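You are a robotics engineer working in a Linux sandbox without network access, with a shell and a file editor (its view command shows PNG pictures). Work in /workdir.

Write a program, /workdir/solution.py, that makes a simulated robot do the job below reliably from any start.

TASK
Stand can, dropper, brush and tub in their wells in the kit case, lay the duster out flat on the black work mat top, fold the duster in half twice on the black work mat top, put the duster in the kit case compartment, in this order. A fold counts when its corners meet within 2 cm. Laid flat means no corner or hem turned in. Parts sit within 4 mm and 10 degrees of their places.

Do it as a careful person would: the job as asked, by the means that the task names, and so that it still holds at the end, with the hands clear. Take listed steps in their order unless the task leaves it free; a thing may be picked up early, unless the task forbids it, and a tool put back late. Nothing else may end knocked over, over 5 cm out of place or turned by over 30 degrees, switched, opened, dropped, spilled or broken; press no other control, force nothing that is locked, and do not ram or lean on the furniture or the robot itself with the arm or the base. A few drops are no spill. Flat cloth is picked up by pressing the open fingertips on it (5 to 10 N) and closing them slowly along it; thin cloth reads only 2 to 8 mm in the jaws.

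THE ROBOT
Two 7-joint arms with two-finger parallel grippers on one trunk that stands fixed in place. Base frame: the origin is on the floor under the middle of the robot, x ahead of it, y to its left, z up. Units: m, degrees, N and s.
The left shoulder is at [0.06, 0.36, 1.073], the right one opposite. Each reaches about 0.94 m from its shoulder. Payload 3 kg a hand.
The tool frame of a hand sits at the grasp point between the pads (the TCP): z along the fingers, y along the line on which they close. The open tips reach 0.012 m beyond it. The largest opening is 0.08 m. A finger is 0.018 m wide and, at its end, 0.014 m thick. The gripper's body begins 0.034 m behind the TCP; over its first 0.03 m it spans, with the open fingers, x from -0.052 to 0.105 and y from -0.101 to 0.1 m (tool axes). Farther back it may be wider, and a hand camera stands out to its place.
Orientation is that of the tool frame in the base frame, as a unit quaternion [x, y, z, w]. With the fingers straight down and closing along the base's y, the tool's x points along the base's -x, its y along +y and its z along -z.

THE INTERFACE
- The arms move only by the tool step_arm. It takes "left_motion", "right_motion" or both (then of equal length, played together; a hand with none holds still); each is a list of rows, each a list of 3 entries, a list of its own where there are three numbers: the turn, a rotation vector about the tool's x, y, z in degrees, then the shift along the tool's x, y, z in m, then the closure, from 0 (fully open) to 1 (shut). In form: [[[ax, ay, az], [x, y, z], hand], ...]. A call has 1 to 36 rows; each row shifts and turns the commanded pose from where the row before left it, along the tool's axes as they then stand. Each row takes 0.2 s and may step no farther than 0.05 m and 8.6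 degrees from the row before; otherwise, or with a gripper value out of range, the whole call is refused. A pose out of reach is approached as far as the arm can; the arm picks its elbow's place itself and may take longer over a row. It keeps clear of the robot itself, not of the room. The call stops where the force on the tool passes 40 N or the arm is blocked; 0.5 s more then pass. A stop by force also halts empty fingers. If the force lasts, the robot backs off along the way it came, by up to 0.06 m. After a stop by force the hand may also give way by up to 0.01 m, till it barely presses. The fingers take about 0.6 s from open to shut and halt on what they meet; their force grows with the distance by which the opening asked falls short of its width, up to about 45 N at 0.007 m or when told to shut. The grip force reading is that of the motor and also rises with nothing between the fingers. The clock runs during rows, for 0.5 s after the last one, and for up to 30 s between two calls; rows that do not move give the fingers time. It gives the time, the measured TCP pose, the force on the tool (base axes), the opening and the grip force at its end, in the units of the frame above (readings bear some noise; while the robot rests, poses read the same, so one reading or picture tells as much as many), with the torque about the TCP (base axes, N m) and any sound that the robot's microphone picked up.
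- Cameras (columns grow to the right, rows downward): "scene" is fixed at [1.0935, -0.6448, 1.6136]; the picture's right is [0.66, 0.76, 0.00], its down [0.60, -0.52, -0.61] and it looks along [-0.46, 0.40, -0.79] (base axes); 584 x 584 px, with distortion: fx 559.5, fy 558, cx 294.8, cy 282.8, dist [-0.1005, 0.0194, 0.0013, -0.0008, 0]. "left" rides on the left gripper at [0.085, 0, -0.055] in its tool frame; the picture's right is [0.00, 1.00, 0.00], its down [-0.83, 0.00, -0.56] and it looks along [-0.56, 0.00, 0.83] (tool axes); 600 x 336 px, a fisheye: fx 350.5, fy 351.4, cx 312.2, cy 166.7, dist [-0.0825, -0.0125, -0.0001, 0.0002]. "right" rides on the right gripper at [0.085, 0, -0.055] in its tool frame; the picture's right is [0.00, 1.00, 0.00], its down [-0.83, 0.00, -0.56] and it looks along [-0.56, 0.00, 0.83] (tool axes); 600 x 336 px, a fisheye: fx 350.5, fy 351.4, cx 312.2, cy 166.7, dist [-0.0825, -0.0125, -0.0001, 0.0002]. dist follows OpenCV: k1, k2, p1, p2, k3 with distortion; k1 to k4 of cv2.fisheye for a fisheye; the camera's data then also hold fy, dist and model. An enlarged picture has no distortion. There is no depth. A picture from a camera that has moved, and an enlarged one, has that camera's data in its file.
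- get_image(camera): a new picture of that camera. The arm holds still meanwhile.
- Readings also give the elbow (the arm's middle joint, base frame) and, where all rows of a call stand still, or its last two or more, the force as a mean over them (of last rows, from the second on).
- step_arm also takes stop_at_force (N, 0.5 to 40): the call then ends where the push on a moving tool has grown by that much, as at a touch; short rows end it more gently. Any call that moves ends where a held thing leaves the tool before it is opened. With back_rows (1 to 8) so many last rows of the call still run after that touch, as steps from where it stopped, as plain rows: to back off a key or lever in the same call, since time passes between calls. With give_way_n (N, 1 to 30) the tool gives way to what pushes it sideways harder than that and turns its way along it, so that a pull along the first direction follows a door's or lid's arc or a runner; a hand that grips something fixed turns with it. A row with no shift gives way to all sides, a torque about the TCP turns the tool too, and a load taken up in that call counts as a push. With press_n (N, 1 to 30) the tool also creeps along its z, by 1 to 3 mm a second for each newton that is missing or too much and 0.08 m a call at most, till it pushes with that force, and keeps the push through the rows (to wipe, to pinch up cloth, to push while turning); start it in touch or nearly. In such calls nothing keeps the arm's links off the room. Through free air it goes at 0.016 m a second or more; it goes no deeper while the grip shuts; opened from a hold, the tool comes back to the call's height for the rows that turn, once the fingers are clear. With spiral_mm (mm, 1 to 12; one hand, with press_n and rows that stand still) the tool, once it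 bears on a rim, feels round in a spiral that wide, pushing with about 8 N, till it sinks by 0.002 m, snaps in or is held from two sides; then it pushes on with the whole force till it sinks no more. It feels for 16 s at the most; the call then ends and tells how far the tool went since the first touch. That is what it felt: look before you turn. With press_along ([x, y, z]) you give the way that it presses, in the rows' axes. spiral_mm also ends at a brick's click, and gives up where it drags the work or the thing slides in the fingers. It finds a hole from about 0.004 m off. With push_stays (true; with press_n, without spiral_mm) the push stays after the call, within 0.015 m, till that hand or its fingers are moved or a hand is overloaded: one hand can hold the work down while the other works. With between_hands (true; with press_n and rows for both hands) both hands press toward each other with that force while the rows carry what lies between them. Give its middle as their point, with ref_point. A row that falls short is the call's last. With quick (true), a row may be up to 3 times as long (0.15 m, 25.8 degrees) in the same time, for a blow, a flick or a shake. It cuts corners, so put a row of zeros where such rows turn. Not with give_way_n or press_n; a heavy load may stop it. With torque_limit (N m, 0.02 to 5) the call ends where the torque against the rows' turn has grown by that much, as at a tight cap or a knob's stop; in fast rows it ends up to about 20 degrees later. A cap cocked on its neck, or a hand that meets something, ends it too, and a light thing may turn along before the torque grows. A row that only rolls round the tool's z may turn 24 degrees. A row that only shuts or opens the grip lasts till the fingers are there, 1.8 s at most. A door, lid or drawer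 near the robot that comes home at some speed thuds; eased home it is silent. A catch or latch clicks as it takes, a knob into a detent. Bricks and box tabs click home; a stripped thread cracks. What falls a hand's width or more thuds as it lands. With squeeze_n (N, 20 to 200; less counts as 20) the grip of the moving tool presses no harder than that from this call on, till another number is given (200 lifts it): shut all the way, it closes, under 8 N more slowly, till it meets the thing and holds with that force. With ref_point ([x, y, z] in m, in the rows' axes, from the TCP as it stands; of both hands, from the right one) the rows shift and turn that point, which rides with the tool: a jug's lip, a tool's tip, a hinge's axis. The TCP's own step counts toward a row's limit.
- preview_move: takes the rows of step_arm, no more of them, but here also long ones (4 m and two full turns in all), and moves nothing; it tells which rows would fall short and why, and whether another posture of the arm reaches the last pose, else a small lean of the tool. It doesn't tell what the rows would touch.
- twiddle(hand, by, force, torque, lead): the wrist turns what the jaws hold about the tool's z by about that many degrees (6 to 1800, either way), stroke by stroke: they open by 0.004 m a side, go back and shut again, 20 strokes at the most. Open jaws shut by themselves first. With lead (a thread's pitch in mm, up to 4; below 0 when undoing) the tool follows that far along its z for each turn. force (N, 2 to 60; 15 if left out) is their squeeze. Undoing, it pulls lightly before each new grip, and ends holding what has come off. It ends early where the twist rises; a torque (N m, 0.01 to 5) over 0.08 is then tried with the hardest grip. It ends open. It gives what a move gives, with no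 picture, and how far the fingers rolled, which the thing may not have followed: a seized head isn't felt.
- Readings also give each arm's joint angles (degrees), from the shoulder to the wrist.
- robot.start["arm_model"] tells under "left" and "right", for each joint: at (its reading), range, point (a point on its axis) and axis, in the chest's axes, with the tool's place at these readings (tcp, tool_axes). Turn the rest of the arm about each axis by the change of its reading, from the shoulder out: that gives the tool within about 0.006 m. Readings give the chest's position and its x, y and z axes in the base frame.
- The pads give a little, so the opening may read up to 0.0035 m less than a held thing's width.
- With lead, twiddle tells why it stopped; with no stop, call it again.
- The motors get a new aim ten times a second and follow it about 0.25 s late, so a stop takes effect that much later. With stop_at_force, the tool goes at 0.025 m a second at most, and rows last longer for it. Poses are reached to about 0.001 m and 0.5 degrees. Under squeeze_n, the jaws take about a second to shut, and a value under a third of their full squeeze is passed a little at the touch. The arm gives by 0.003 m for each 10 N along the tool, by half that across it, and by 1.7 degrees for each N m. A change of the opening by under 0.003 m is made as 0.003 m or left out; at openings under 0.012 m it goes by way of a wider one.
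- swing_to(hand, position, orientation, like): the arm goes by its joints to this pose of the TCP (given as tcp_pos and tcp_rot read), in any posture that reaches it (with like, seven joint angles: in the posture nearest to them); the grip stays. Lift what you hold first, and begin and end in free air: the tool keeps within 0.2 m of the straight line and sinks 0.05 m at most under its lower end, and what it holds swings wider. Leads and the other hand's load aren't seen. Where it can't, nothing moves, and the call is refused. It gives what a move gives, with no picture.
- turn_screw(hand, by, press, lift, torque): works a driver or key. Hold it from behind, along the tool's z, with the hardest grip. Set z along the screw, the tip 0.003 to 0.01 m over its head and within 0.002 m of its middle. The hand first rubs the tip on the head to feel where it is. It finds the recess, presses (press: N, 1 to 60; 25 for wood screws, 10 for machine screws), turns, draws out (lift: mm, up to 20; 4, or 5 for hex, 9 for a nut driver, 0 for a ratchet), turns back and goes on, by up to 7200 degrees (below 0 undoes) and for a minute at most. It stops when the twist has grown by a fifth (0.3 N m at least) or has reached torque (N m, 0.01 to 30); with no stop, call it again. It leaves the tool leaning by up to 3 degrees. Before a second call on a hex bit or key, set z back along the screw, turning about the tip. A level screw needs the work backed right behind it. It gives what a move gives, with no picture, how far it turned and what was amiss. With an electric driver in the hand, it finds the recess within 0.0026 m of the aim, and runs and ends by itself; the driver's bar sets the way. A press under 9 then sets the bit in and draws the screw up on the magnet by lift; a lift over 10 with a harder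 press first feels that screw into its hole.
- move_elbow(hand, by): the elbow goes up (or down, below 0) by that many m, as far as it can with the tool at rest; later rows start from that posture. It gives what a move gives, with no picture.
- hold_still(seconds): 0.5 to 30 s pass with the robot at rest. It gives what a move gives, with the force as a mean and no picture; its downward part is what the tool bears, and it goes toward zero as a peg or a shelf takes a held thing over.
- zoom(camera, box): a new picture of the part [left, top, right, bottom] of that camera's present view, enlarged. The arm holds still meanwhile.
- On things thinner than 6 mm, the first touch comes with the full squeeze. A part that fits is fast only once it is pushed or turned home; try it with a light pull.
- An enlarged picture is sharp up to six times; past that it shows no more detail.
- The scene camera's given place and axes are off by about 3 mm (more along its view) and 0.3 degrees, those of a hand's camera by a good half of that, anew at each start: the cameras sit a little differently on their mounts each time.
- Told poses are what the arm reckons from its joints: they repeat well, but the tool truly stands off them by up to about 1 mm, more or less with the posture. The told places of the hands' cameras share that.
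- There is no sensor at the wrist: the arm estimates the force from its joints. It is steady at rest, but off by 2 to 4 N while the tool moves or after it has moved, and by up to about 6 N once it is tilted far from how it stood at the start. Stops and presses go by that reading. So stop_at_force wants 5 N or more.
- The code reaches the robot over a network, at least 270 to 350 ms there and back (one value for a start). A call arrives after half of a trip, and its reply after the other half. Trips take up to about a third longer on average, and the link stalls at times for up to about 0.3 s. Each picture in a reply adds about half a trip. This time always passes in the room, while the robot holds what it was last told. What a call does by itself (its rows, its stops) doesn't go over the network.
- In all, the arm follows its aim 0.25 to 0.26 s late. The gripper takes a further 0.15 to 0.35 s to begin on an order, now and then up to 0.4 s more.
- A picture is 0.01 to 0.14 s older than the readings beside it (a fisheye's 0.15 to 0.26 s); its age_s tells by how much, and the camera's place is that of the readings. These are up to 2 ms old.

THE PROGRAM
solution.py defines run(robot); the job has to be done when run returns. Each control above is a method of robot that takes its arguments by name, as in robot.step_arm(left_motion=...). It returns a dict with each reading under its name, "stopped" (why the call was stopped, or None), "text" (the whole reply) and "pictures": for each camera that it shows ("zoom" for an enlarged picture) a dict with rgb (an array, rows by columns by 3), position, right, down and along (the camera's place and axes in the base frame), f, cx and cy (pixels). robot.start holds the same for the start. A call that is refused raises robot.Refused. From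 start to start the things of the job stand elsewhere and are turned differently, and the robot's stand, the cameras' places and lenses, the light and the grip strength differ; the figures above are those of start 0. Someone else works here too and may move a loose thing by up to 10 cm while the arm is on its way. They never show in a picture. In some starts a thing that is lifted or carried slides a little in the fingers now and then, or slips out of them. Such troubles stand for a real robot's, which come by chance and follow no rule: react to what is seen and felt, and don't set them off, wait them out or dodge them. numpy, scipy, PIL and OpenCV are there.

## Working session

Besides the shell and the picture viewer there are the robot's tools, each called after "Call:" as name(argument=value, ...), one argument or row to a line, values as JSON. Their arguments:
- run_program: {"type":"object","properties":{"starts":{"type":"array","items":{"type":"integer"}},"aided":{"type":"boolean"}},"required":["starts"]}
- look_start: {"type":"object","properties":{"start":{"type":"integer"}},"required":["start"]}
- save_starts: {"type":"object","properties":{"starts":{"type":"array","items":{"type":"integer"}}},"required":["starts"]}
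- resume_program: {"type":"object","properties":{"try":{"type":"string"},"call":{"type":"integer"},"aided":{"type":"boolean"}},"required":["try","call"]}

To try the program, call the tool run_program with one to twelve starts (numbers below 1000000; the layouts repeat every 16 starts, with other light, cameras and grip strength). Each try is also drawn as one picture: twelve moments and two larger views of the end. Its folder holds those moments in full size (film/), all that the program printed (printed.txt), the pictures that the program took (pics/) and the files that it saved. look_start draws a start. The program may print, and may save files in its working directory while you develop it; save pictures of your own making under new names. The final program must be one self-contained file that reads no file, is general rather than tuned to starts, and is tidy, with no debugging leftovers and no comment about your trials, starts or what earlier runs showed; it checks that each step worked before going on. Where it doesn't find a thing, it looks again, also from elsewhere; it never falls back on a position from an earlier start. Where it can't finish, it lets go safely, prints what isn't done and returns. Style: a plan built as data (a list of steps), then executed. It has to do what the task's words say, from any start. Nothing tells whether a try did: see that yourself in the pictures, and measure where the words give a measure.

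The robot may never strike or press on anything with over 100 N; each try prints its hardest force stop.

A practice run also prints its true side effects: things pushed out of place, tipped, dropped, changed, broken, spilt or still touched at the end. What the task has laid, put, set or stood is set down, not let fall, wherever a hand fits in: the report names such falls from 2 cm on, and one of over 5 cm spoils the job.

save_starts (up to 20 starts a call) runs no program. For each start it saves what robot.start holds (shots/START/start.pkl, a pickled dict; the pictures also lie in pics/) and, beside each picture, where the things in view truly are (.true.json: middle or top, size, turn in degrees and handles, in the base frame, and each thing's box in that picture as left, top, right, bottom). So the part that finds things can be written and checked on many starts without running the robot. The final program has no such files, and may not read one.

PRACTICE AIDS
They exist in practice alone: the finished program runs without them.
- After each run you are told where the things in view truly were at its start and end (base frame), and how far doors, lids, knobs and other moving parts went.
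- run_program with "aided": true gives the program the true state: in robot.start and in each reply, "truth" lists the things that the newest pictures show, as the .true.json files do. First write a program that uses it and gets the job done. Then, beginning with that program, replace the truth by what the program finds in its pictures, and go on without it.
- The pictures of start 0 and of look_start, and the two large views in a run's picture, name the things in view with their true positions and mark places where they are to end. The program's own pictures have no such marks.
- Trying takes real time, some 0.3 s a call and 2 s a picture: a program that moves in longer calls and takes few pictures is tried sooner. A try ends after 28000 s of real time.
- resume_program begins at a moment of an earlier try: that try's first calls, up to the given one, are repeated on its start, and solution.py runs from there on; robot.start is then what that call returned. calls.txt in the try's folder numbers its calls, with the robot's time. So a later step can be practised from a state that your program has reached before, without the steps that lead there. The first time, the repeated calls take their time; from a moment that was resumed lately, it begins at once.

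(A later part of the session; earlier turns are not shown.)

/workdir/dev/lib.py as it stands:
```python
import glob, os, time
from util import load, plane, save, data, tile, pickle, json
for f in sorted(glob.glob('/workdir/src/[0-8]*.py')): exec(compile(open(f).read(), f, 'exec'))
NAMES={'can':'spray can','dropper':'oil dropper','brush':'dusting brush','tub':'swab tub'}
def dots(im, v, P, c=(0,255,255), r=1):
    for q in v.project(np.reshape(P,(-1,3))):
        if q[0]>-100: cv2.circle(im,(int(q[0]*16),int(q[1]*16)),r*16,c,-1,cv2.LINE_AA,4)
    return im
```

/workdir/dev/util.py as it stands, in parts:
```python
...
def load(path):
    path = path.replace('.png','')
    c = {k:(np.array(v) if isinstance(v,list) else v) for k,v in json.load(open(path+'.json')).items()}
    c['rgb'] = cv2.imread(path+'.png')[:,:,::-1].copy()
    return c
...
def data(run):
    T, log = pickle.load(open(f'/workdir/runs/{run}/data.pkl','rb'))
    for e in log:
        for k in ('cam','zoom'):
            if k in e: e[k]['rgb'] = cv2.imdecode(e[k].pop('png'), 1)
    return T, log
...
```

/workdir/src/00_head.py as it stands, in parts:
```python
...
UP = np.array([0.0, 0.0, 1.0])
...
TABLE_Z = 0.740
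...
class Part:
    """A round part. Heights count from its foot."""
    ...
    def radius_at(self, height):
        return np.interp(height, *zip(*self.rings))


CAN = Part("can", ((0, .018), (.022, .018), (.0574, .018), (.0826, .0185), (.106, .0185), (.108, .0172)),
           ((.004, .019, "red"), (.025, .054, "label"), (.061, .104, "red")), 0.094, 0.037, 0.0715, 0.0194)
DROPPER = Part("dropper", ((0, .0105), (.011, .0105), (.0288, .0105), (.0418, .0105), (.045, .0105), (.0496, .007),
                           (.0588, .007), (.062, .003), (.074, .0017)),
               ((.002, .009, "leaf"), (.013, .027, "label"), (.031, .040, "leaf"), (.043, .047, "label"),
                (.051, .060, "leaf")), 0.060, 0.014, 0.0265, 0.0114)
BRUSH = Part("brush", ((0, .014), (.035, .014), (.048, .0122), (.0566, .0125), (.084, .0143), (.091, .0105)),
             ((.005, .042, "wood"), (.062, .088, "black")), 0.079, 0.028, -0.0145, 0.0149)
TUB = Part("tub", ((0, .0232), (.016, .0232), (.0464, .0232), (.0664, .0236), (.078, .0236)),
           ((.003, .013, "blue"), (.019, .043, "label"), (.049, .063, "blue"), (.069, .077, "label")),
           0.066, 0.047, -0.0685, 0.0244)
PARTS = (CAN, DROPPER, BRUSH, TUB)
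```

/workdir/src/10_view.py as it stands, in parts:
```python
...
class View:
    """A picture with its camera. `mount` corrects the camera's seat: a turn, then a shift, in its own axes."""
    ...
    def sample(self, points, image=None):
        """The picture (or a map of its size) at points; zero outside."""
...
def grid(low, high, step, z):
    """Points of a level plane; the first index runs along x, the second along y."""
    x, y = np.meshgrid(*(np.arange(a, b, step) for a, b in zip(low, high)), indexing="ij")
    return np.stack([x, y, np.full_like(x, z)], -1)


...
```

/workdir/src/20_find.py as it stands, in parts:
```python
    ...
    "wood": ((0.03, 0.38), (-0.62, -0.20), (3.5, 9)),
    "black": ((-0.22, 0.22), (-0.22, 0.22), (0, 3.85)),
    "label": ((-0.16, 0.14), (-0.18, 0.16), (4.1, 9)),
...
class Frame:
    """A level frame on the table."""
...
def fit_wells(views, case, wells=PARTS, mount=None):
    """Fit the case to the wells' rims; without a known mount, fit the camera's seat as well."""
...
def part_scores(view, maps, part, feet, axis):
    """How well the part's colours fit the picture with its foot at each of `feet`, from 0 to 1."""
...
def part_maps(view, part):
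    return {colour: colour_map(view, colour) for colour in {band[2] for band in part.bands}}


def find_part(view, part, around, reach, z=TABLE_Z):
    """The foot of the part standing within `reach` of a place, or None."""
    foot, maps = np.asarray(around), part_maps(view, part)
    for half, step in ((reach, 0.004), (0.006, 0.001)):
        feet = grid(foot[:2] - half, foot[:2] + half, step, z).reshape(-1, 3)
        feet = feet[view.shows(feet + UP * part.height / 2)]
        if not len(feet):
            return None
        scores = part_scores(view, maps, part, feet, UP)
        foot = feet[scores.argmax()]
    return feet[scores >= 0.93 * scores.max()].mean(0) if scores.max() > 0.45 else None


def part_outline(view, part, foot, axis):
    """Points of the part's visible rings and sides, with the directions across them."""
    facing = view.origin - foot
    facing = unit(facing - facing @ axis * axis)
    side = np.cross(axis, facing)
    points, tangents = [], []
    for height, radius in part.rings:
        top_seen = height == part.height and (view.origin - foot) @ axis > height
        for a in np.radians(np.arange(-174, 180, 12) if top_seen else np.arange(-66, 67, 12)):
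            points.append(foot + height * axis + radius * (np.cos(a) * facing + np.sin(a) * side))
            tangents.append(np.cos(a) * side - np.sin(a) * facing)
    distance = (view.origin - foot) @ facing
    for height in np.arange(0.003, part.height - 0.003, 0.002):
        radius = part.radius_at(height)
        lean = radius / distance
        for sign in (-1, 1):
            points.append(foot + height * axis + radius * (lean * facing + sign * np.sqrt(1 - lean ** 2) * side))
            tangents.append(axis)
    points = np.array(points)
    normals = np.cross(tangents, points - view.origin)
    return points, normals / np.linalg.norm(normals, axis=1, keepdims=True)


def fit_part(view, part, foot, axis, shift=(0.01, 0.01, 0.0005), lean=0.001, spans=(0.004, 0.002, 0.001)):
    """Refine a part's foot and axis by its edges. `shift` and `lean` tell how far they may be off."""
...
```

View /tmp/a.png

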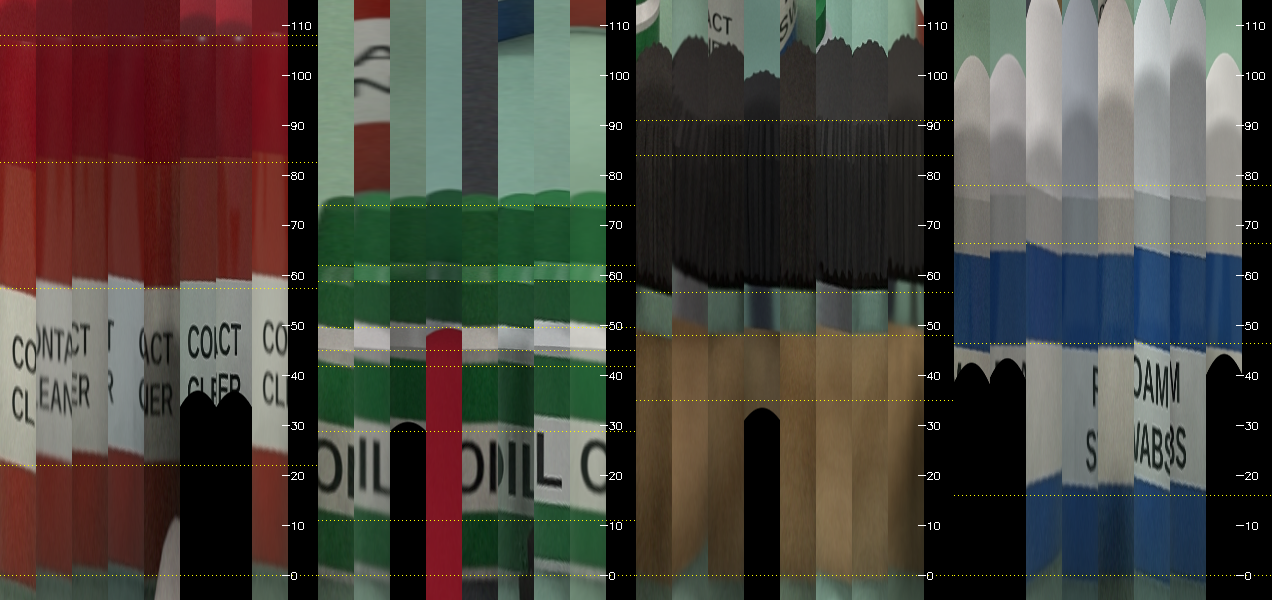

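```bash
cd /workdir; python3 - <<'EOF'
s=open('src/00_head.py').read()
a=s.index('CAN = Part'); b=s.index('PARTS =')
s=s[:a]+'''CAN = Part(
    "can", rings=((.002, .0179), (.0243, .0178), (.0588, .0178), (.0833, .0182), (.106, .0183), (.108, .0171)),
    bands=((.005, .021, "red"), (.027, .056, "label"), (.062, .104, "red")),
    grip_height=0.094, grip_width=0.037, well_y=0.0715, well_radius=0.0194)
DROPPER = Part(
    "dropper", rings=((.002, .0101), (.0129, .0100), (.031, .0101), (.043, .0102), (.046, .0102), (.0505, .0069),
                      (.0593, .007), (.0626, .0029), (.074, .0015)),
    bands=((.004, .011, "leaf"), (.015, .029, "label"), (.033, .041, "leaf"), (.045, .048, "label"),
           (.053, .061, "leaf")),
    grip_height=0.060, grip_width=0.014, well_y=0.0265, well_radius=0.0114)
BRUSH = Part(
    "brush", rings=((0, .014), (.031, .0139), (.048, .0116), (.057, .0118), (.083, .0145), (.090, .010)),
    bands=((.004, .044, "wood"), (.061, .088, "black")),
    grip_height=0.079, grip_width=0.028, well_y=-0.0145, well_radius=0.0149)
TUB = Part(
    "tub", rings=((0, .0227), (.018, .0226), (.0458, .0227), (.065, .0235), (.0766, .0236)),
    bands=((.003, .015, "blue"), (.021, .043, "label"), (.049, .062, "blue"), (.067, .075, "label")),
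    grip_height=0.066, grip_width=0.047, well_y=-0.0685, well_radius=0.0244)
'''+s[b:]
open('src/00_head.py','w').write(s)
s=open('src/20_find.py').read()
s=s.replace('"black": ((-0.22, 0.22), (-0.22, 0.22), (0, 3.85))','"black": ((-0.12, 0.22), (-0.22, 0.04), (0, 4.1))')
a=s.index('def find_part'); b=s.index('def part_outline')
s=s[:a]+'''def find_part(view, part, around, reach, z=TABLE_Z):
    """The foot of the part standing within `reach` of a place, or None."""
    maps = part_maps(view, part)
    feet = grid(np.subtract(around[:2], reach), np.add(around[:2], reach), 0.0015, z).reshape(-1, 3)
    for low, high, colour in part.bands:
        if colour != "label":
            nearby = cv2.dilate(maps[colour], np.ones((5, 5), np.uint8))
            facing = (view.origin - feet) * [1, 1, 0]
            facing /= np.linalg.norm(facing, axis=1, keepdims=True) + 1e-9
            middle = (low + high) / 2
            feet = feet[view.sample(feet + UP * middle + facing * part.radius_at(middle), nearby) > 0.2]
        if not len(feet):
            return None
    feet = feet[::len(feet) // 8000 + 1]
    scores = part_scores(view, maps, part, feet, UP)
    best = (scores >= 0.93 * scores.max()) & (np.linalg.norm(feet - feet[scores.argmax()], axis=1) < 0.01)
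    return feet[best].mean(0) if scores.max() > 0.5 else None


'''+s[b:]
s=s.replace("    return feet[best]","    global SCORE; SCORE = scores.max()\n    return feet[best]")
open('src/20_find.py','w').write(s)
EOF
cd dev; cat > t_find.py <<'EOF'
from lib import *
import lib
def fp(v,p,c,r,tr):
    lib.SCORE=0; f=find_part(v,p,c,r)
    return f, f"{'None' if f is None else ((f[:2]-tr[:2])*1e3).round().astype(int)}{lib.SCORE:.2f}"
for s in range(16):
    v=View(pickle.load(open(f'../shots/{s}/start.pkl','rb'))['pictures']['scene'])
    T={t['name']:t for t in json.load(open(f'../shots/{s}/pics/000_scene.true.json'))['things']}
    t0=time.time(); c=np.array(T['kit case compartment']['top'][:2])+[0.124,0]
    print(s, *[fp(v,p,c,0.4,T[NAMES[p.name]]['centre'])[1] for p in PARTS], round(time.time()-t0,1))
for run in sorted(os.listdir('../runs')):
    if not run.startswith('007'): continue
    T,log=data(run); c0=np.array(T['kit case compartment']['top'])[:2]+[0.124,0]
    V=[View(e['zoom']) for e in log if e['tag']=='well']
    case,mount,q=fit_wells(V,Frame(c0,0))
    sv=View(log[0]['cam'],mount)
    for p in PARTS:
        tr=np.array(T[NAMES[p.name]]['centre'][:2])+case.origin-c0
        s1=fp(sv,p,c0,0.4,tr)[1]
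        e=[e for e in log if e['tag']==NAMES[p.name]][0]
        v=View(e['cam'],mount); f2,s2=fp(v,p,tr,0.12,tr); z=View(e['zoom'],mount)
        if f2 is None: print(run[9:],p.name,s1,s2); continue
        f3,a,q=fit_part(z,p,f2,UP)
        f4,a4,q4=fit_part(z,p,f3,UP,(0.003,)*3,0.05)
        print(run[9:],p.name, s1,s2, ((f3-np.r_[tr,0.74])*1e3).round(1), round(q,2), '|',((f4-f3)*1e3).round(1),np.degrees(a4[:2]).round(1), round(q4,2))
EOF
python3 t_find.py
```

```text
0 None0.35 None0.00 [-8  1]0.60 None0.00 0.3
1 [ -8 -17]0.85 [ -7 -14]0.60 [-9 -8]0.56 [ -6 -13]0.87 0.4
2 [ -4 -10]0.84 [ -3 -13]0.56 [ -4 -19]0.59 [ -3 -13]0.66 0.4
3 [ -3 -16]0.90 [ -8 -16]0.62 [ -7 -19]0.57 [ -7 -15]0.81 0.4
4 [  6 -10]0.85 [ 4 -8]0.61 [5 2]0.52 [ 4 -8]0.80 0.4
5 [-5  4]0.92 [-4  4]0.83 [-4  3]0.74 [-4  4]0.87 0.5
6 [-2  8]0.82 [-7  9]0.57 None0.50 [-4  9]0.78 0.5
7 [-1  1]0.78 None0.44 [2 3]0.66 [0 3]0.77 0.5
8 [1 3]0.78 [ 1 -1]0.57 [ 3 -4]0.61 [3 0]0.67 0.4
9 [-5  7]0.81 [-6  6]0.65 [-5  6]0.72 [-6  5]0.89 0.4
10 [ 1 17]0.67 None0.49 [ 0 15]0.60 [ 2 14]0.58 0.4
11 [ 2 -8]0.83 [ 3 -7]0.52 None0.48 [ 3 -6]0.87 0.4
12 [ 0 -9]0.83 [ 0 -6]0.67 [-1  3]0.65 [-1 -4]0.86 0.4
13 [  0 -11]0.72 None0.44 [  2 -10]0.60 [ 3 -9]0.76 0.4
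14 [-3  3]0.77 [-2  1]0.59 [ 0 -2]0.64 [-1  0]0.65 0.5
15 [ 2 -9]0.87 [ 3 -5]0.71 [ 4 -6]0.66 [ 3 -7]0.87 0.5
0 can [-2  1]0.55 [ 0 -2]0.88 [-1.6 -1.4 -0.1] 0.86 | [ 0.3 -0.2 -0.7] [0.1 0.1] 0.86
0 dropper [-1 -2]0.56 [-2 -2]0.86 [-0.9 -0.9 -0.1] 0.93 | [ 0.6  0.1 -0.9] [-0.1 -0.1] 0.93
0 brush [0 0]0.65 [-1 -2]0.99 [-0.7 -1.2 -0.1] 0.86 | [ 0.7  0.1 -0.9] [-0.1 -0.1] 0.86
0 tub [-1 -1]0.78 None0.00
1 can [2 2]0.67 [ 0 -2]0.87 [-0.7 -1.  -0. ] 0.9 | [ 0.  -0.3 -0.2] [0.2 0.2] 0.9
1 dropper None0.00 [-1 -1]0.74 [-0.5 -0.8 -0. ] 0.92 | [ 0.1 -0.2 -0.2] [0.1 0.3] 0.91
1 brush [ 4 -4]0.59 [ 1 -1]0.86 [ 0.9 -1.7 -0. ] 0.52 | [-0.7  5.3  0.2] [ 0.5 -4.8] 0.87
1 tub [3 0]0.79 None0.00
10 can [3 1]0.55 [ 0 -2]0.90 [-0.2 -0.6 -0. ] 0.91 | [ 0.1 -0.4 -0.2] [0.  0.3] 0.91
10 dropper [ 0 -1]0.60 None0.00
10 brush [0 2]0.60 [0 0]0.96 [-0.5 -0.1 -0.1] 0.86 | [ 0.4  0.  -0.6] [ 0. -0.] 0.85
10 tub [2 0]0.51 [-1  0]0.85 [0.2 0.1 0.1] 0.65 | [-0.9  2.1  1.3] [-0.1 -2.6] 0.9
12 can [2 1]0.52 [ 1 -2]0.90 [-0.1 -1.1 -0. ] 0.9 | [-0.  -0.4 -0.2] [0.1 0.3] 0.92
12 dropper [ 1 -1]0.55 None0.00
12 brush [-5 -4]0.56 None0.26
12 tub [ 1 -1]0.67 [-1  0]0.98 [-0.9 -0.3  0.2] 0.88 | [-0.2  0.2  0.5] [-0.1 -0.2] 0.88
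14 can [2 1]0.67 [ 0 -1]0.84 [-1.1  0.1 -0.2] 0.87 | [ 0.5  0.  -1. ] [0.1 0. ] 0.89
14 dropper [ 1 -1]0.55 [ 0 -1]0.89 [0.5 0.1 0.1] 0.94 | [-0.4  0.   0.4] [ 0.2 -0. ] 0.94
14 brush [ 3 -2]0.65 [-1  0]1.00 [-0.5 -0.3 -0.1] 0.86 | [ 0.4 -0.  -0.7] [0.  0.1] 0.86
14 tub [ 1 -2]0.58 [-1 -1]0.84 [-0.7 -0.  -0. ] 0.87 | [ 0.  -0.2  0. ] [-0.1  0.1] 0.9
6 can [ 2 -1]0.84 None0.26
6 dropper None0.44 [-2 -1]0.73 [-0.9 -0.6  0. ] 0.92 | [ 0.1 -0.1 -0.6] [0.4 0.1] 0.93
6 brush [ 3 -5]0.58 [ 0 -1]0.95 [-0.2 -1.   0. ] 0.86 | [-0.2  0.1  0. ] [ 0.2 -0.1] 0.86
6 tub [ 1 -3]0.69 [-1 -1]0.90 [-0.7 -1.2  0.2] 0.86 | [-0.3 -0.7  0.6] [0.  0.7] 0.9
7 can [3 0]0.82 None0.26
7 dropper [ 2 -1]0.53 [ 0 -1]0.86 [ 0.1 -0.4 -0.1] 0.91 | [ 0.3  0.  -0.5] [-0. -0.] 0.93
7 brush [0 2]0.59 [0 0]0.97 [-0.7  0.1 -0.1] 0.83 | [ 0.2 -0.  -0.3] [-0.  0.] 0.83
7 tub [ 2 -1]0.80 [-1 -1]0.95 [-0.9 -0.8  0.2] 0.93 | [-0.3 -0.4  0.8] [-0.2  0.4] 0.9
9 can [1 2]0.72 [ 2 -2]0.88 [ 0.1 -0.6  0.1] 0.88 | [-0.3 -0.4  0. ] [0.3 0.3] 0.91
9 dropper None0.33 [-2 -1]0.83 [-0.5 -0.5 -0. ] 0.93 | [ 0.2  0.1 -0.6] [ 0.2 -0.1] 0.94
9 brush [ 3 -4]0.52 [ 0 -1]0.86 [ 0.3 -0.7 -0.1] 0.85 | [ 0.3  0.  -0.7] [0.2 0. ] 0.87
9 tub [ 0 -1]0.82 None0.00
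```

```bash
cd /workdir; ls -la . src dev runs; cat src/00_head.py src/10_view.py
```

```text
.:
total 40
drwxr-xr-x  8 agent agent 4096 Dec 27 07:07 .
drwxr-xr-x 22 root  root  4096 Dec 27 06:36 ..
drwxr-xr-x  2 agent agent 4096 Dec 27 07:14 dev
drwxr-xr-x  2 agent agent 4096 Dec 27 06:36 pics
drwxr-xr-x 16 agent agent 4096 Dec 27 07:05 runs
drwxr-xr-x 18 agent agent 4096 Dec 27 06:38 shots
-rw-r--r--  1 agent agent 7789 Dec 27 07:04 solution.py
drwxr-xr-x  2 agent agent 4096 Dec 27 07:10 src
drwxr-xr-x  3 agent agent 4096 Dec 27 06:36 start0

dev:
total 52
drwxr-xr-x 2 agent agent 4096 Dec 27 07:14 .
drwxr-xr-x 8 agent agent 4096 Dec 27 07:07 ..
-rw-r--r-- 1 agent agent 6181 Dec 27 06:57 base.py
-rw-r--r-- 1 agent agent  458 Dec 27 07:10 lib.py
-rw-r--r-- 1 agent agent  514 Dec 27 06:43 mont.py
-rwxr-xr-x 1 agent agent  237 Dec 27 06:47 show.sh
-rw-r--r-- 1 agent agent 2691 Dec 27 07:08 t_col.py
-rw-r--r-- 1 agent agent 1427 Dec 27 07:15 t_find.py
-rw-r--r-- 1 agent agent 1114 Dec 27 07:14 t_prof.py
-rw-r--r-- 1 agent agent 1807 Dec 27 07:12 t_rings.py
-rw-r--r-- 1 agent agent 1893 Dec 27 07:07 t_wells.py
-rw-r--r-- 1 agent agent 1414 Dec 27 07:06 util.py

runs:
total 64
drwxr-xr-x 16 agent agent 4096 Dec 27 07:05 .
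drwxr-xr-x  8 agent agent 4096 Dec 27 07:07 ..
drwxr-xr-x  4 agent agent 4096 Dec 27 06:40 002_start0
drwxr-xr-x  4 agent agent 4096 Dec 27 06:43 003_start2
drwxr-xr-x  4 agent agent 4096 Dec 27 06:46 004_start13
drwxr-xr-x  4 agent agent 4096 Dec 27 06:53 005_start13
drwxr-xr-x  4 agent agent 4096 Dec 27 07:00 006_start4
drwxr-xr-x  4 agent agent 4096 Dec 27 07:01 006_start8
drwxr-xr-x  4 agent agent 4096 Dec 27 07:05 007_start0
drwxr-xr-x  4 agent agent 4096 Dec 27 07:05 007_start1
drwxr-xr-x  4 agent agent 4096 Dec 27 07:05 007_start10
drwxr-xr-x  4 agent agent 4096 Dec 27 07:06 007_start12
drwxr-xr-x  4 agent agent 4096 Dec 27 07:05 007_start14
drwxr-xr-x  4 agent agent 4096 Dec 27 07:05 007_start6
drwxr-xr-x  4 agent agent 4096 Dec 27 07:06 007_start7
drwxr-xr-x  4 agent agent 4096 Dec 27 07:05 007_start9

src:
total 28
drwxr-xr-x 2 agent agent  4096 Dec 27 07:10 .
drwxr-xr-x 8 agent agent  4096 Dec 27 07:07 ..
-rw-r--r-- 1 agent agent  2695 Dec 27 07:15 00_head.py
-rw-r--r-- 1 agent agent  2989 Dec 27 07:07 10_view.py
-rw-r--r-- 1 agent agent 11824 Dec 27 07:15 20_find.py
"""Pack the cleaning kit: stand four parts in their wells, spread the duster, fold it twice and stow it."""
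from dataclasses import dataclass

import cv2
import numpy as np
from scipy import ndimage
from scipy.optimize import least_squares
from scipy.spatial.transform import Rotation

UP = np.array([0.0, 0.0, 1.0])

# ---------------------------------------------------------------- what the things are like (m)

TABLE_Z = 0.740
MAT_Z = 0.742
MAT_SIDE = 0.34
BENCH = ((0.45, -0.85), (1.15, 0.45))       # the stretch of table within the arms' range

# The case's frame: origin in the middle of the row of wells, x away from the compartment.
CASE_FLOOR_Z, CASE_BLOCK_Z, CASE_RIM_Z = 0.744, 0.7695, 0.774
CASE_OUTLINE = ((-0.217, -0.103), (0.039, 0.103))
CASE_BLOCK = ((-0.035, -0.099), (0.035, 0.099))
CASE_COMPARTMENT = ((-0.212, -0.099), (-0.036, 0.099))


@dataclass(frozen=True)
class Part:
    """A round part. Heights count from its foot."""
    name: str
    rings: tuple        # (height, radius) at each corner of its outline and each change of colour
    bands: tuple        # (from, to, colour)
    grip_height: float
    grip_width: float
    well_y: float
    well_radius: float

    @property
    def height(self):
        return self.rings[-1][0]

    @property
    def radius(self):
        return max(r for _, r in self.rings)

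    def radius_at(self, height):
        return np.interp(height, *zip(*self.rings))


CAN = Part(
    "can", rings=((.002, .0179), (.0243, .0178), (.0588, .0178), (.0833, .0182), (.106, .0183), (.108, .0171)),
    bands=((.005, .021, "red"), (.027, .056, "label"), (.062, .104, "red")),
    grip_height=0.094, grip_width=0.037, well_y=0.0715, well_radius=0.0194)
DROPPER = Part(
    "dropper", rings=((.002, .0101), (.0129, .0100), (.031, .0101), (.043, .0102), (.046, .0102), (.0505, .0069),
                      (.0593, .007), (.0626, .0029), (.074, .0015)),
    bands=((.004, .011, "leaf"), (.015, .029, "label"), (.033, .041, "leaf"), (.045, .048, "label"),
           (.053, .061, "leaf")),
    grip_height=0.060, grip_width=0.014, well_y=0.0265, well_radius=0.0114)
BRUSH = Part(
    "brush", rings=((0, .014), (.031, .0139), (.048, .0116), (.057, .0118), (.083, .0145), (.090, .010)),
    bands=((.004, .044, "wood"), (.061, .088, "black")),
    grip_height=0.079, grip_width=0.028, well_y=-0.0145, well_radius=0.0149)
TUB = Part(
    "tub", rings=((0, .0227), (.018, .0226), (.0458, .0227), (.065, .0235), (.0766, .0236)),
    bands=((.003, .015, "blue"), (.021, .043, "label"), (.049, .062, "blue"), (.067, .075, "label")),
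    grip_height=0.066, grip_width=0.047, well_y=-0.0685, well_radius=0.0244)
PARTS = (CAN, DROPPER, BRUSH, TUB)


# ---------------------------------------------------------------- pictures

class View:
    """A picture with its camera. `mount` corrects the camera's seat: a turn, then a shift, in its own axes."""

    def __init__(self, picture, mount=None):
        self.picture = picture
        self.rgb = picture["rgb"].astype(np.float32)
        self.focal = np.array([picture["f"], picture.get("fy", picture["f"])], float)
        self.middle = np.array([picture["cx"], picture["cy"]], float)
        self.dist = picture.get("dist")
        self.fisheye = picture.get("model") == "fisheye"
        self.seat(mount)

    def seat(self, mount):
        told = np.array([self.picture[k] for k in ("right", "down", "along")], float).T
        self.axes, self.origin = told, np.array(self.picture["position"], float)
        if mount is not None:
            self.axes = told @ Rotation.from_rotvec(mount[:3]).as_matrix()
            self.origin = self.origin + told @ mount[3:]

    def project(self, points):
        """Pixels of points (..., 3); far outside the picture for what the lens cannot see."""
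        local = (np.asarray(points, float) - self.origin) @ self.axes
        flat = local[..., :2] / np.maximum(local[..., 2:], 1e-6)
        r2 = (flat ** 2).sum(-1, keepdims=True)
        k = self.dist
        if k is not None and self.fisheye:
            r = np.sqrt(r2) + 1e-12
            t = np.arctan(r)
            flat = flat * t * np.polyval([k[3], k[2], k[1], k[0], 1], t * t) / r
        elif k is not None:
            tangential = np.array([k[3], k[2]])
            flat = flat * (np.polyval([k[4], k[1], k[0], 1], r2) + 2 * (flat @ tangential)[..., None]) + r2 * tangential
        return np.where(r2 < (6.0 if self.fisheye else 2.0), self.middle + self.focal * flat, -1e4)

    def shows(self, points, border=1):
        pixels = self.project(points)
        return ((pixels >= border) & (pixels <= np.array(self.rgb.shape[1::-1]) - 1 - border)).all(-1)

    def sample(self, points, image=None):
        """The picture (or a map of its size) at points; zero outside."""
        image = self.rgb if image is None else image
        pixels = self.project(points).astype(np.float32)
        listed = pixels.reshape(-1, 2)
        padded = np.resize(listed, (-(-len(listed) // 512), 512, 2))
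        values = cv2.remap(image, padded, None, cv2.INTER_LINEAR)
        return values.reshape(-1, *image.shape[2:])[:len(listed)].reshape(pixels.shape[:-1] + image.shape[2:])


def grid(low, high, step, z):
    """Points of a level plane; the first index runs along x, the second along y."""
    x, y = np.meshgrid(*(np.arange(a, b, step) for a, b in zip(low, high)), indexing="ij")
    return np.stack([x, y, np.full_like(x, z)], -1)


def heading(degrees):
    return np.array([np.cos(np.radians(degrees)), np.sin(np.radians(degrees)), 0.0])


def unit(v):
    return v / max(np.linalg.norm(v), 1e-12)


def ramp(x, low, high):
    return np.clip((x - low) / (high - low), 0.0, 1.0)
```

```bash
cd /workdir; cat src/20_find.py
```

```text
# Each colour is a box in (log red/green, log blue/green, log brightness).
COLOURS = {
    "red": ((0.42, 9), (-0.45, 9), (0, 9)),
    "blue": ((-9, -0.22), (0.16, 9), (0, 9)),
    "leaf": ((-9, -0.36), (-9, -0.15), (0, 9)),
    "wood": ((0.03, 0.38), (-0.62, -0.20), (3.5, 9)),
    "black": ((-0.12, 0.22), (-0.22, 0.04), (0, 4.1)),
    "label": ((-0.16, 0.14), (-0.18, 0.16), (4.1, 9)),
    "table": ((-0.34, -0.10), (-0.27, -0.02), (4.2, 9)),
    "mat": ((-0.15, 0.07), (-0.03, 0.20), (3.5, 4.65)),
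    "yellow": ((0.0, 0.46), (-9, -0.30), (3.0, 9)),
}


def colour_map(view, colour):
    """How well each pixel fits a colour, from 0 to 1."""
    logs = np.log(cv2.GaussianBlur(view.rgb, (0, 0), 0.7) + 8)
    features = (logs[..., 0] - logs[..., 1], logs[..., 2] - logs[..., 1], logs.mean(-1))
    fit = np.ones(logs.shape[:2], np.float32)
    for value, (low, high), soft in zip(features, COLOURS[colour], (0.05, 0.05, 0.15)):
        fit *= ramp(value, low - soft, low + soft) * (1 - ramp(value, high - soft, high + soft))
    return fit


# ---------------------------------------------------------------- the case and the mat

@dataclass
class Frame:
    """A level frame on the table."""
    origin: np.ndarray
    yaw: float

    def to_base(self, x, y, z):
        x, y = np.asarray(x)[..., None], np.asarray(y)[..., None]
        return np.r_[self.origin, z] + x * heading(self.yaw) + y * heading(self.yaw + 90)

    def from_base(self, points):
        offset = np.asarray(points)[..., :2] - self.origin
        return np.stack([offset @ heading(self.yaw)[:2], offset @ heading(self.yaw + 90)[:2]], -1)


def within(xy, box, margin=0.0):
    return ((xy >= np.add(box[0], margin)) & (xy <= np.subtract(box[1], margin))).all(-1)


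def match_pattern(view, image, z, pattern, radius, yaws, step):
    """The frame at which a level pattern (values and mask over its own x, y) fits an image best, and the fit."""
    plane = grid(np.subtract(BENCH[0], 0.1), np.add(BENCH[1], 0.1), step, z)
    flat = view.sample(plane, image)
    cells = grid((-radius, -radius), (radius + step / 2, radius + step / 2), step, z)
    middle = len(cells) // 2
    best = (None, -1.0)
    for yaw in yaws:
        values, mask = pattern(Frame(np.zeros(2), yaw).from_base(cells))
        mask = (mask / mask.sum()).astype(np.float32)
        values = values - (values * mask).sum()
        values = (values / np.sqrt((values ** 2 * mask).sum()) * mask).astype(np.float32)
        product, mean, square = (cv2.matchTemplate(a, b, cv2.TM_CCORR)
                                 for a, b in ((flat, values), (flat, mask), (flat ** 2, mask)))
        fit = product / np.sqrt(np.maximum(square - mean ** 2, 0) + 0.003)
        i, j = np.unravel_index(fit.argmax(), fit.shape)
        if fit[i, j] > best[1]:
            best = (Frame(plane[i + middle, j + middle, :2], float(yaw)), float(fit[i, j]))
    return best


def find_case(view):
    """The case, roughly, by its pale block with the four dark wells."""
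    def pattern(xy):
        values = within(xy, CASE_BLOCK).astype(float)
        for part in PARTS:
            values[np.hypot(xy[..., 0], xy[..., 1] - part.well_y) < part.well_radius] = 0
        return values, within(xy, ((-0.075, -0.103), CASE_OUTLINE[1]))

    brightness = np.log(view.rgb.mean(-1) + 8)
    case, fit = match_pattern(view, brightness, CASE_BLOCK_Z, pattern, 0.132, range(-180, 180, 6), 0.003)
    return case if fit > 0.45 else None


def find_mat(view):
    """The mat, roughly: a dark square on the green table."""
    def pattern(xy):
        size = np.abs(xy).max(-1)
        return (size < MAT_SIDE / 2).astype(float), (size < MAT_SIDE / 2 + 0.02) & (size > MAT_SIDE / 2 - 0.04)

    darkness = colour_map(view, "mat") - colour_map(view, "table")
    mat, fit = match_pattern(view, darkness, MAT_Z, pattern, 0.272, range(-45, 45, 3), 0.004)
    return mat if fit > 0.5 else None


def edge_offsets(view, points, normals, span, rising=False):
    """How far along each normal the clearest edge lies, and its strength (zero where none is seen)."""
    offsets = np.linspace(-span, span, 61)
    lines = points[:, None] + normals[:, None] * offsets[:, None]
    slope = ndimage.gaussian_filter1d(np.sqrt(view.sample(lines)), 0.0004 / (span / 30), axis=1, order=1,
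                                      mode="nearest") / (span / 30) * 0.001
    strength = slope.sum(-1) / np.sqrt(3) if rising else np.linalg.norm(slope, axis=-1)
    peak = (strength * (1 - 0.5 * (offsets / span) ** 2)).argmax(1)
    seen = view.shows(lines).all(1) & (peak > 1) & (peak < len(offsets) - 2)
    return offsets[peak], np.where(seen, strength[np.arange(len(points)), peak], 0.0)


def fit_wells(views, case, wells=PARTS, mount=None):
    """Fit the case to the wells' rims; without a known mount, fit the camera's seat as well."""
    around = np.array([heading(a) for a in range(0, 360, 6)])
    start = np.r_[case.origin, np.radians(case.yaw), CASE_BLOCK_Z, np.zeros(6) if mount is None else mount]
    spread = np.r_[0.02, 0.02, 0.1, 0.0005, np.repeat([0.003, 0.002], 3) * (1 if mount is None else 1e-3)]

    def centres(x):
        for view in views:
            view.seat(x[4:])
        return Frame(x[:2], np.degrees(x[2])).to_base(np.zeros(len(wells)), [p.well_y for p in wells], x[3])

    def misfit(scaled):
        x = start + scaled * spread
        middles, errors = centres(x), [3 * scaled]
        for view, k, local in rays:
            ray = local @ view.axes.T
            hits = view.origin + ray * (x[3] - view.origin[2]) / ray[:, 2:]
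            errors.append((np.linalg.norm(hits - middles[k], axis=1) - wells[k].well_radius) / 0.0005)
        return np.concatenate(errors)

    scaled = np.zeros(len(start))
    for span in (0.007, 0.004, 0.002):
        middles, rays = centres(start + scaled * spread), []
        for view in views:
            for k, part in enumerate(wells):
                rim = middles[k] + around * part.well_radius
                offset, strength = edge_offsets(view, rim, around, span, rising=True)
                rays.append((view, k, ((rim + around * offset[:, None] - view.origin) @ view.axes)[strength > 0.3]))
        scaled = least_squares(misfit, scaled, loss="soft_l1").x
    x = start + scaled * spread
    on_rim = (np.abs(misfit(scaled)[len(start):]) < 1).sum() / (len(around) * len(views) * len(wells))
    return Frame(x[:2], np.degrees(x[2])), x[4:], on_rim


# ---------------------------------------------------------------- the parts

def part_scores(view, maps, part, feet, axis):
    """How well the part's colours fit the picture with its foot at each of `feet`, from 0 to 1."""
    sight = view.origin - feet - axis * part.height / 2
    sight /= np.linalg.norm(sight, axis=1, keepdims=True)
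    steep = sight @ axis
    facing = sight - steep[:, None] * axis
    facing /= np.linalg.norm(facing, axis=1, keepdims=True) + 1e-9
    side = np.cross(axis, facing)

    def points(heights, radii, angles):
        h, r, a = (v.reshape(-1, 1) for v in np.broadcast_arrays(heights, radii, np.radians(angles)))
        return feet[:, None] + h * axis + r * (np.cos(a) * facing[:, None] + np.sin(a) * side[:, None])

    top = part.rings[-1][1]
    patches = [(part.bands[-1][2], points(part.height, 0.7 * top, np.arange(0, 360, 60)),
                points(part.height, top + 0.005, [120, 180, 240]), np.pi * top ** 2 * np.maximum(steep, 0))]
    for low, high, colour in part.bands:
        heights = np.linspace(low, high, 3)[:, None]
        radii = part.radius_at(heights)
        patches.append((colour, points(heights, radii, [-55, -20, 20, 55]), points(heights, radii + 0.005, [-90, 90]),
                        2 * radii.mean() * (high - low) * np.sqrt(1 - steep ** 2)))
    logs, total = 0.0, 1e-9
    for colour, skin, beside, area in patches:
        fit = view.sample(skin, maps[colour]).mean(1)
        if colour == "label":
            fit = ramp(fit, -0.1, 0.7)
        fit = fit * (1 - (0.3 if colour == "label" else 0.9) * view.sample(beside, maps[colour]).mean(1))
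        logs = logs + np.sqrt(area) * np.log(fit + 0.03)
        total = total + np.sqrt(area)
    return np.exp(logs / total)


def part_maps(view, part):
    return {colour: colour_map(view, colour) for colour in {band[2] for band in part.bands}}


def find_part(view, part, around, reach, z=TABLE_Z):
    """The foot of the part standing within `reach` of a place, or None."""
    maps = part_maps(view, part)
    feet = grid(np.subtract(around[:2], reach), np.add(around[:2], reach), 0.0015, z).reshape(-1, 3)
    for low, high, colour in part.bands:
        if colour != "label":
            nearby = cv2.dilate(maps[colour], np.ones((5, 5), np.uint8))
            facing = (view.origin - feet) * [1, 1, 0]
            facing /= np.linalg.norm(facing, axis=1, keepdims=True) + 1e-9
            middle = (low + high) / 2
            feet = feet[view.sample(feet + UP * middle + facing * part.radius_at(middle), nearby) > 0.2]
        if not len(feet):
            return None
    feet = feet[::len(feet) // 8000 + 1]
    scores = part_scores(view, maps, part, feet, UP)
    best = (scores >= 0.93 * scores.max()) & (np.linalg.norm(feet - feet[scores.argmax()], axis=1) < 0.01)
    global SCORE; SCORE = scores.max()
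    return feet[best].mean(0) if scores.max() > 0.5 else None


def part_outline(view, part, foot, axis):
    """Points of the part's visible rings and sides, with the directions across them."""
    facing = view.origin - foot
    facing = unit(facing - facing @ axis * axis)
    side = np.cross(axis, facing)
    points, tangents = [], []
    for height, radius in part.rings:
        top_seen = height == part.height and (view.origin - foot) @ axis > height
        for a in np.radians(np.arange(-174, 180, 12) if top_seen else np.arange(-66, 67, 12)):
            points.append(foot + height * axis + radius * (np.cos(a) * facing + np.sin(a) * side))
            tangents.append(np.cos(a) * side - np.sin(a) * facing)
    distance = (view.origin - foot) @ facing
    for height in np.arange(0.003, part.height - 0.003, 0.002):
        radius = part.radius_at(height)
        lean = radius / distance
        for sign in (-1, 1):
            points.append(foot + height * axis + radius * (lean * facing + sign * np.sqrt(1 - lean ** 2) * side))
            tangents.append(axis)
    points = np.array(points)
    normals = np.cross(tangents, points - view.origin)
    return points, normals / np.linalg.norm(normals, axis=1, keepdims=True)


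def fit_part(view, part, foot, axis, shift=(0.01, 0.01, 0.0005), lean=0.001, spans=(0.004, 0.002, 0.001)):
    """Refine a part's foot and axis by its edges. `shift` and `lean` tell how far they may be off."""
    first_foot, first_axis = foot, axis
    stiffness = 1 / np.r_[shift, [lean] * 3]
    for span in spans:
        points, normals = part_outline(view, part, foot, axis)
        offset, strength = edge_offsets(view, points, normals, span)
        pivot = foot + axis * part.grip_height
        moved = np.r_[pivot - first_foot - first_axis * part.grip_height, np.cross(first_axis, axis)]
        rows = np.c_[normals, np.cross(points - pivot, normals)]
        change = np.zeros(6)
        for scale in span * np.array([1, 0.5, 0.25, 0.2, 0.2]):
            weight = ramp(strength, 0.2, 1.2) / (1 + ((rows @ change - offset) / scale) ** 2) / 0.001 ** 2
            change = np.linalg.solve(rows.T * weight @ rows + np.diag(stiffness ** 2),
                                     rows.T * weight @ offset - stiffness ** 2 * moved)
        axis = Rotation.from_rotvec(change[3:]).apply(axis)
        foot = pivot + change[:3] - axis * part.grip_height
    on_edge = (np.abs(rows @ change - offset) < 0.0005) & (strength > 0.3)
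    return foot, axis, on_edge.sum() / max(view.shows(points).sum(), 30)
```

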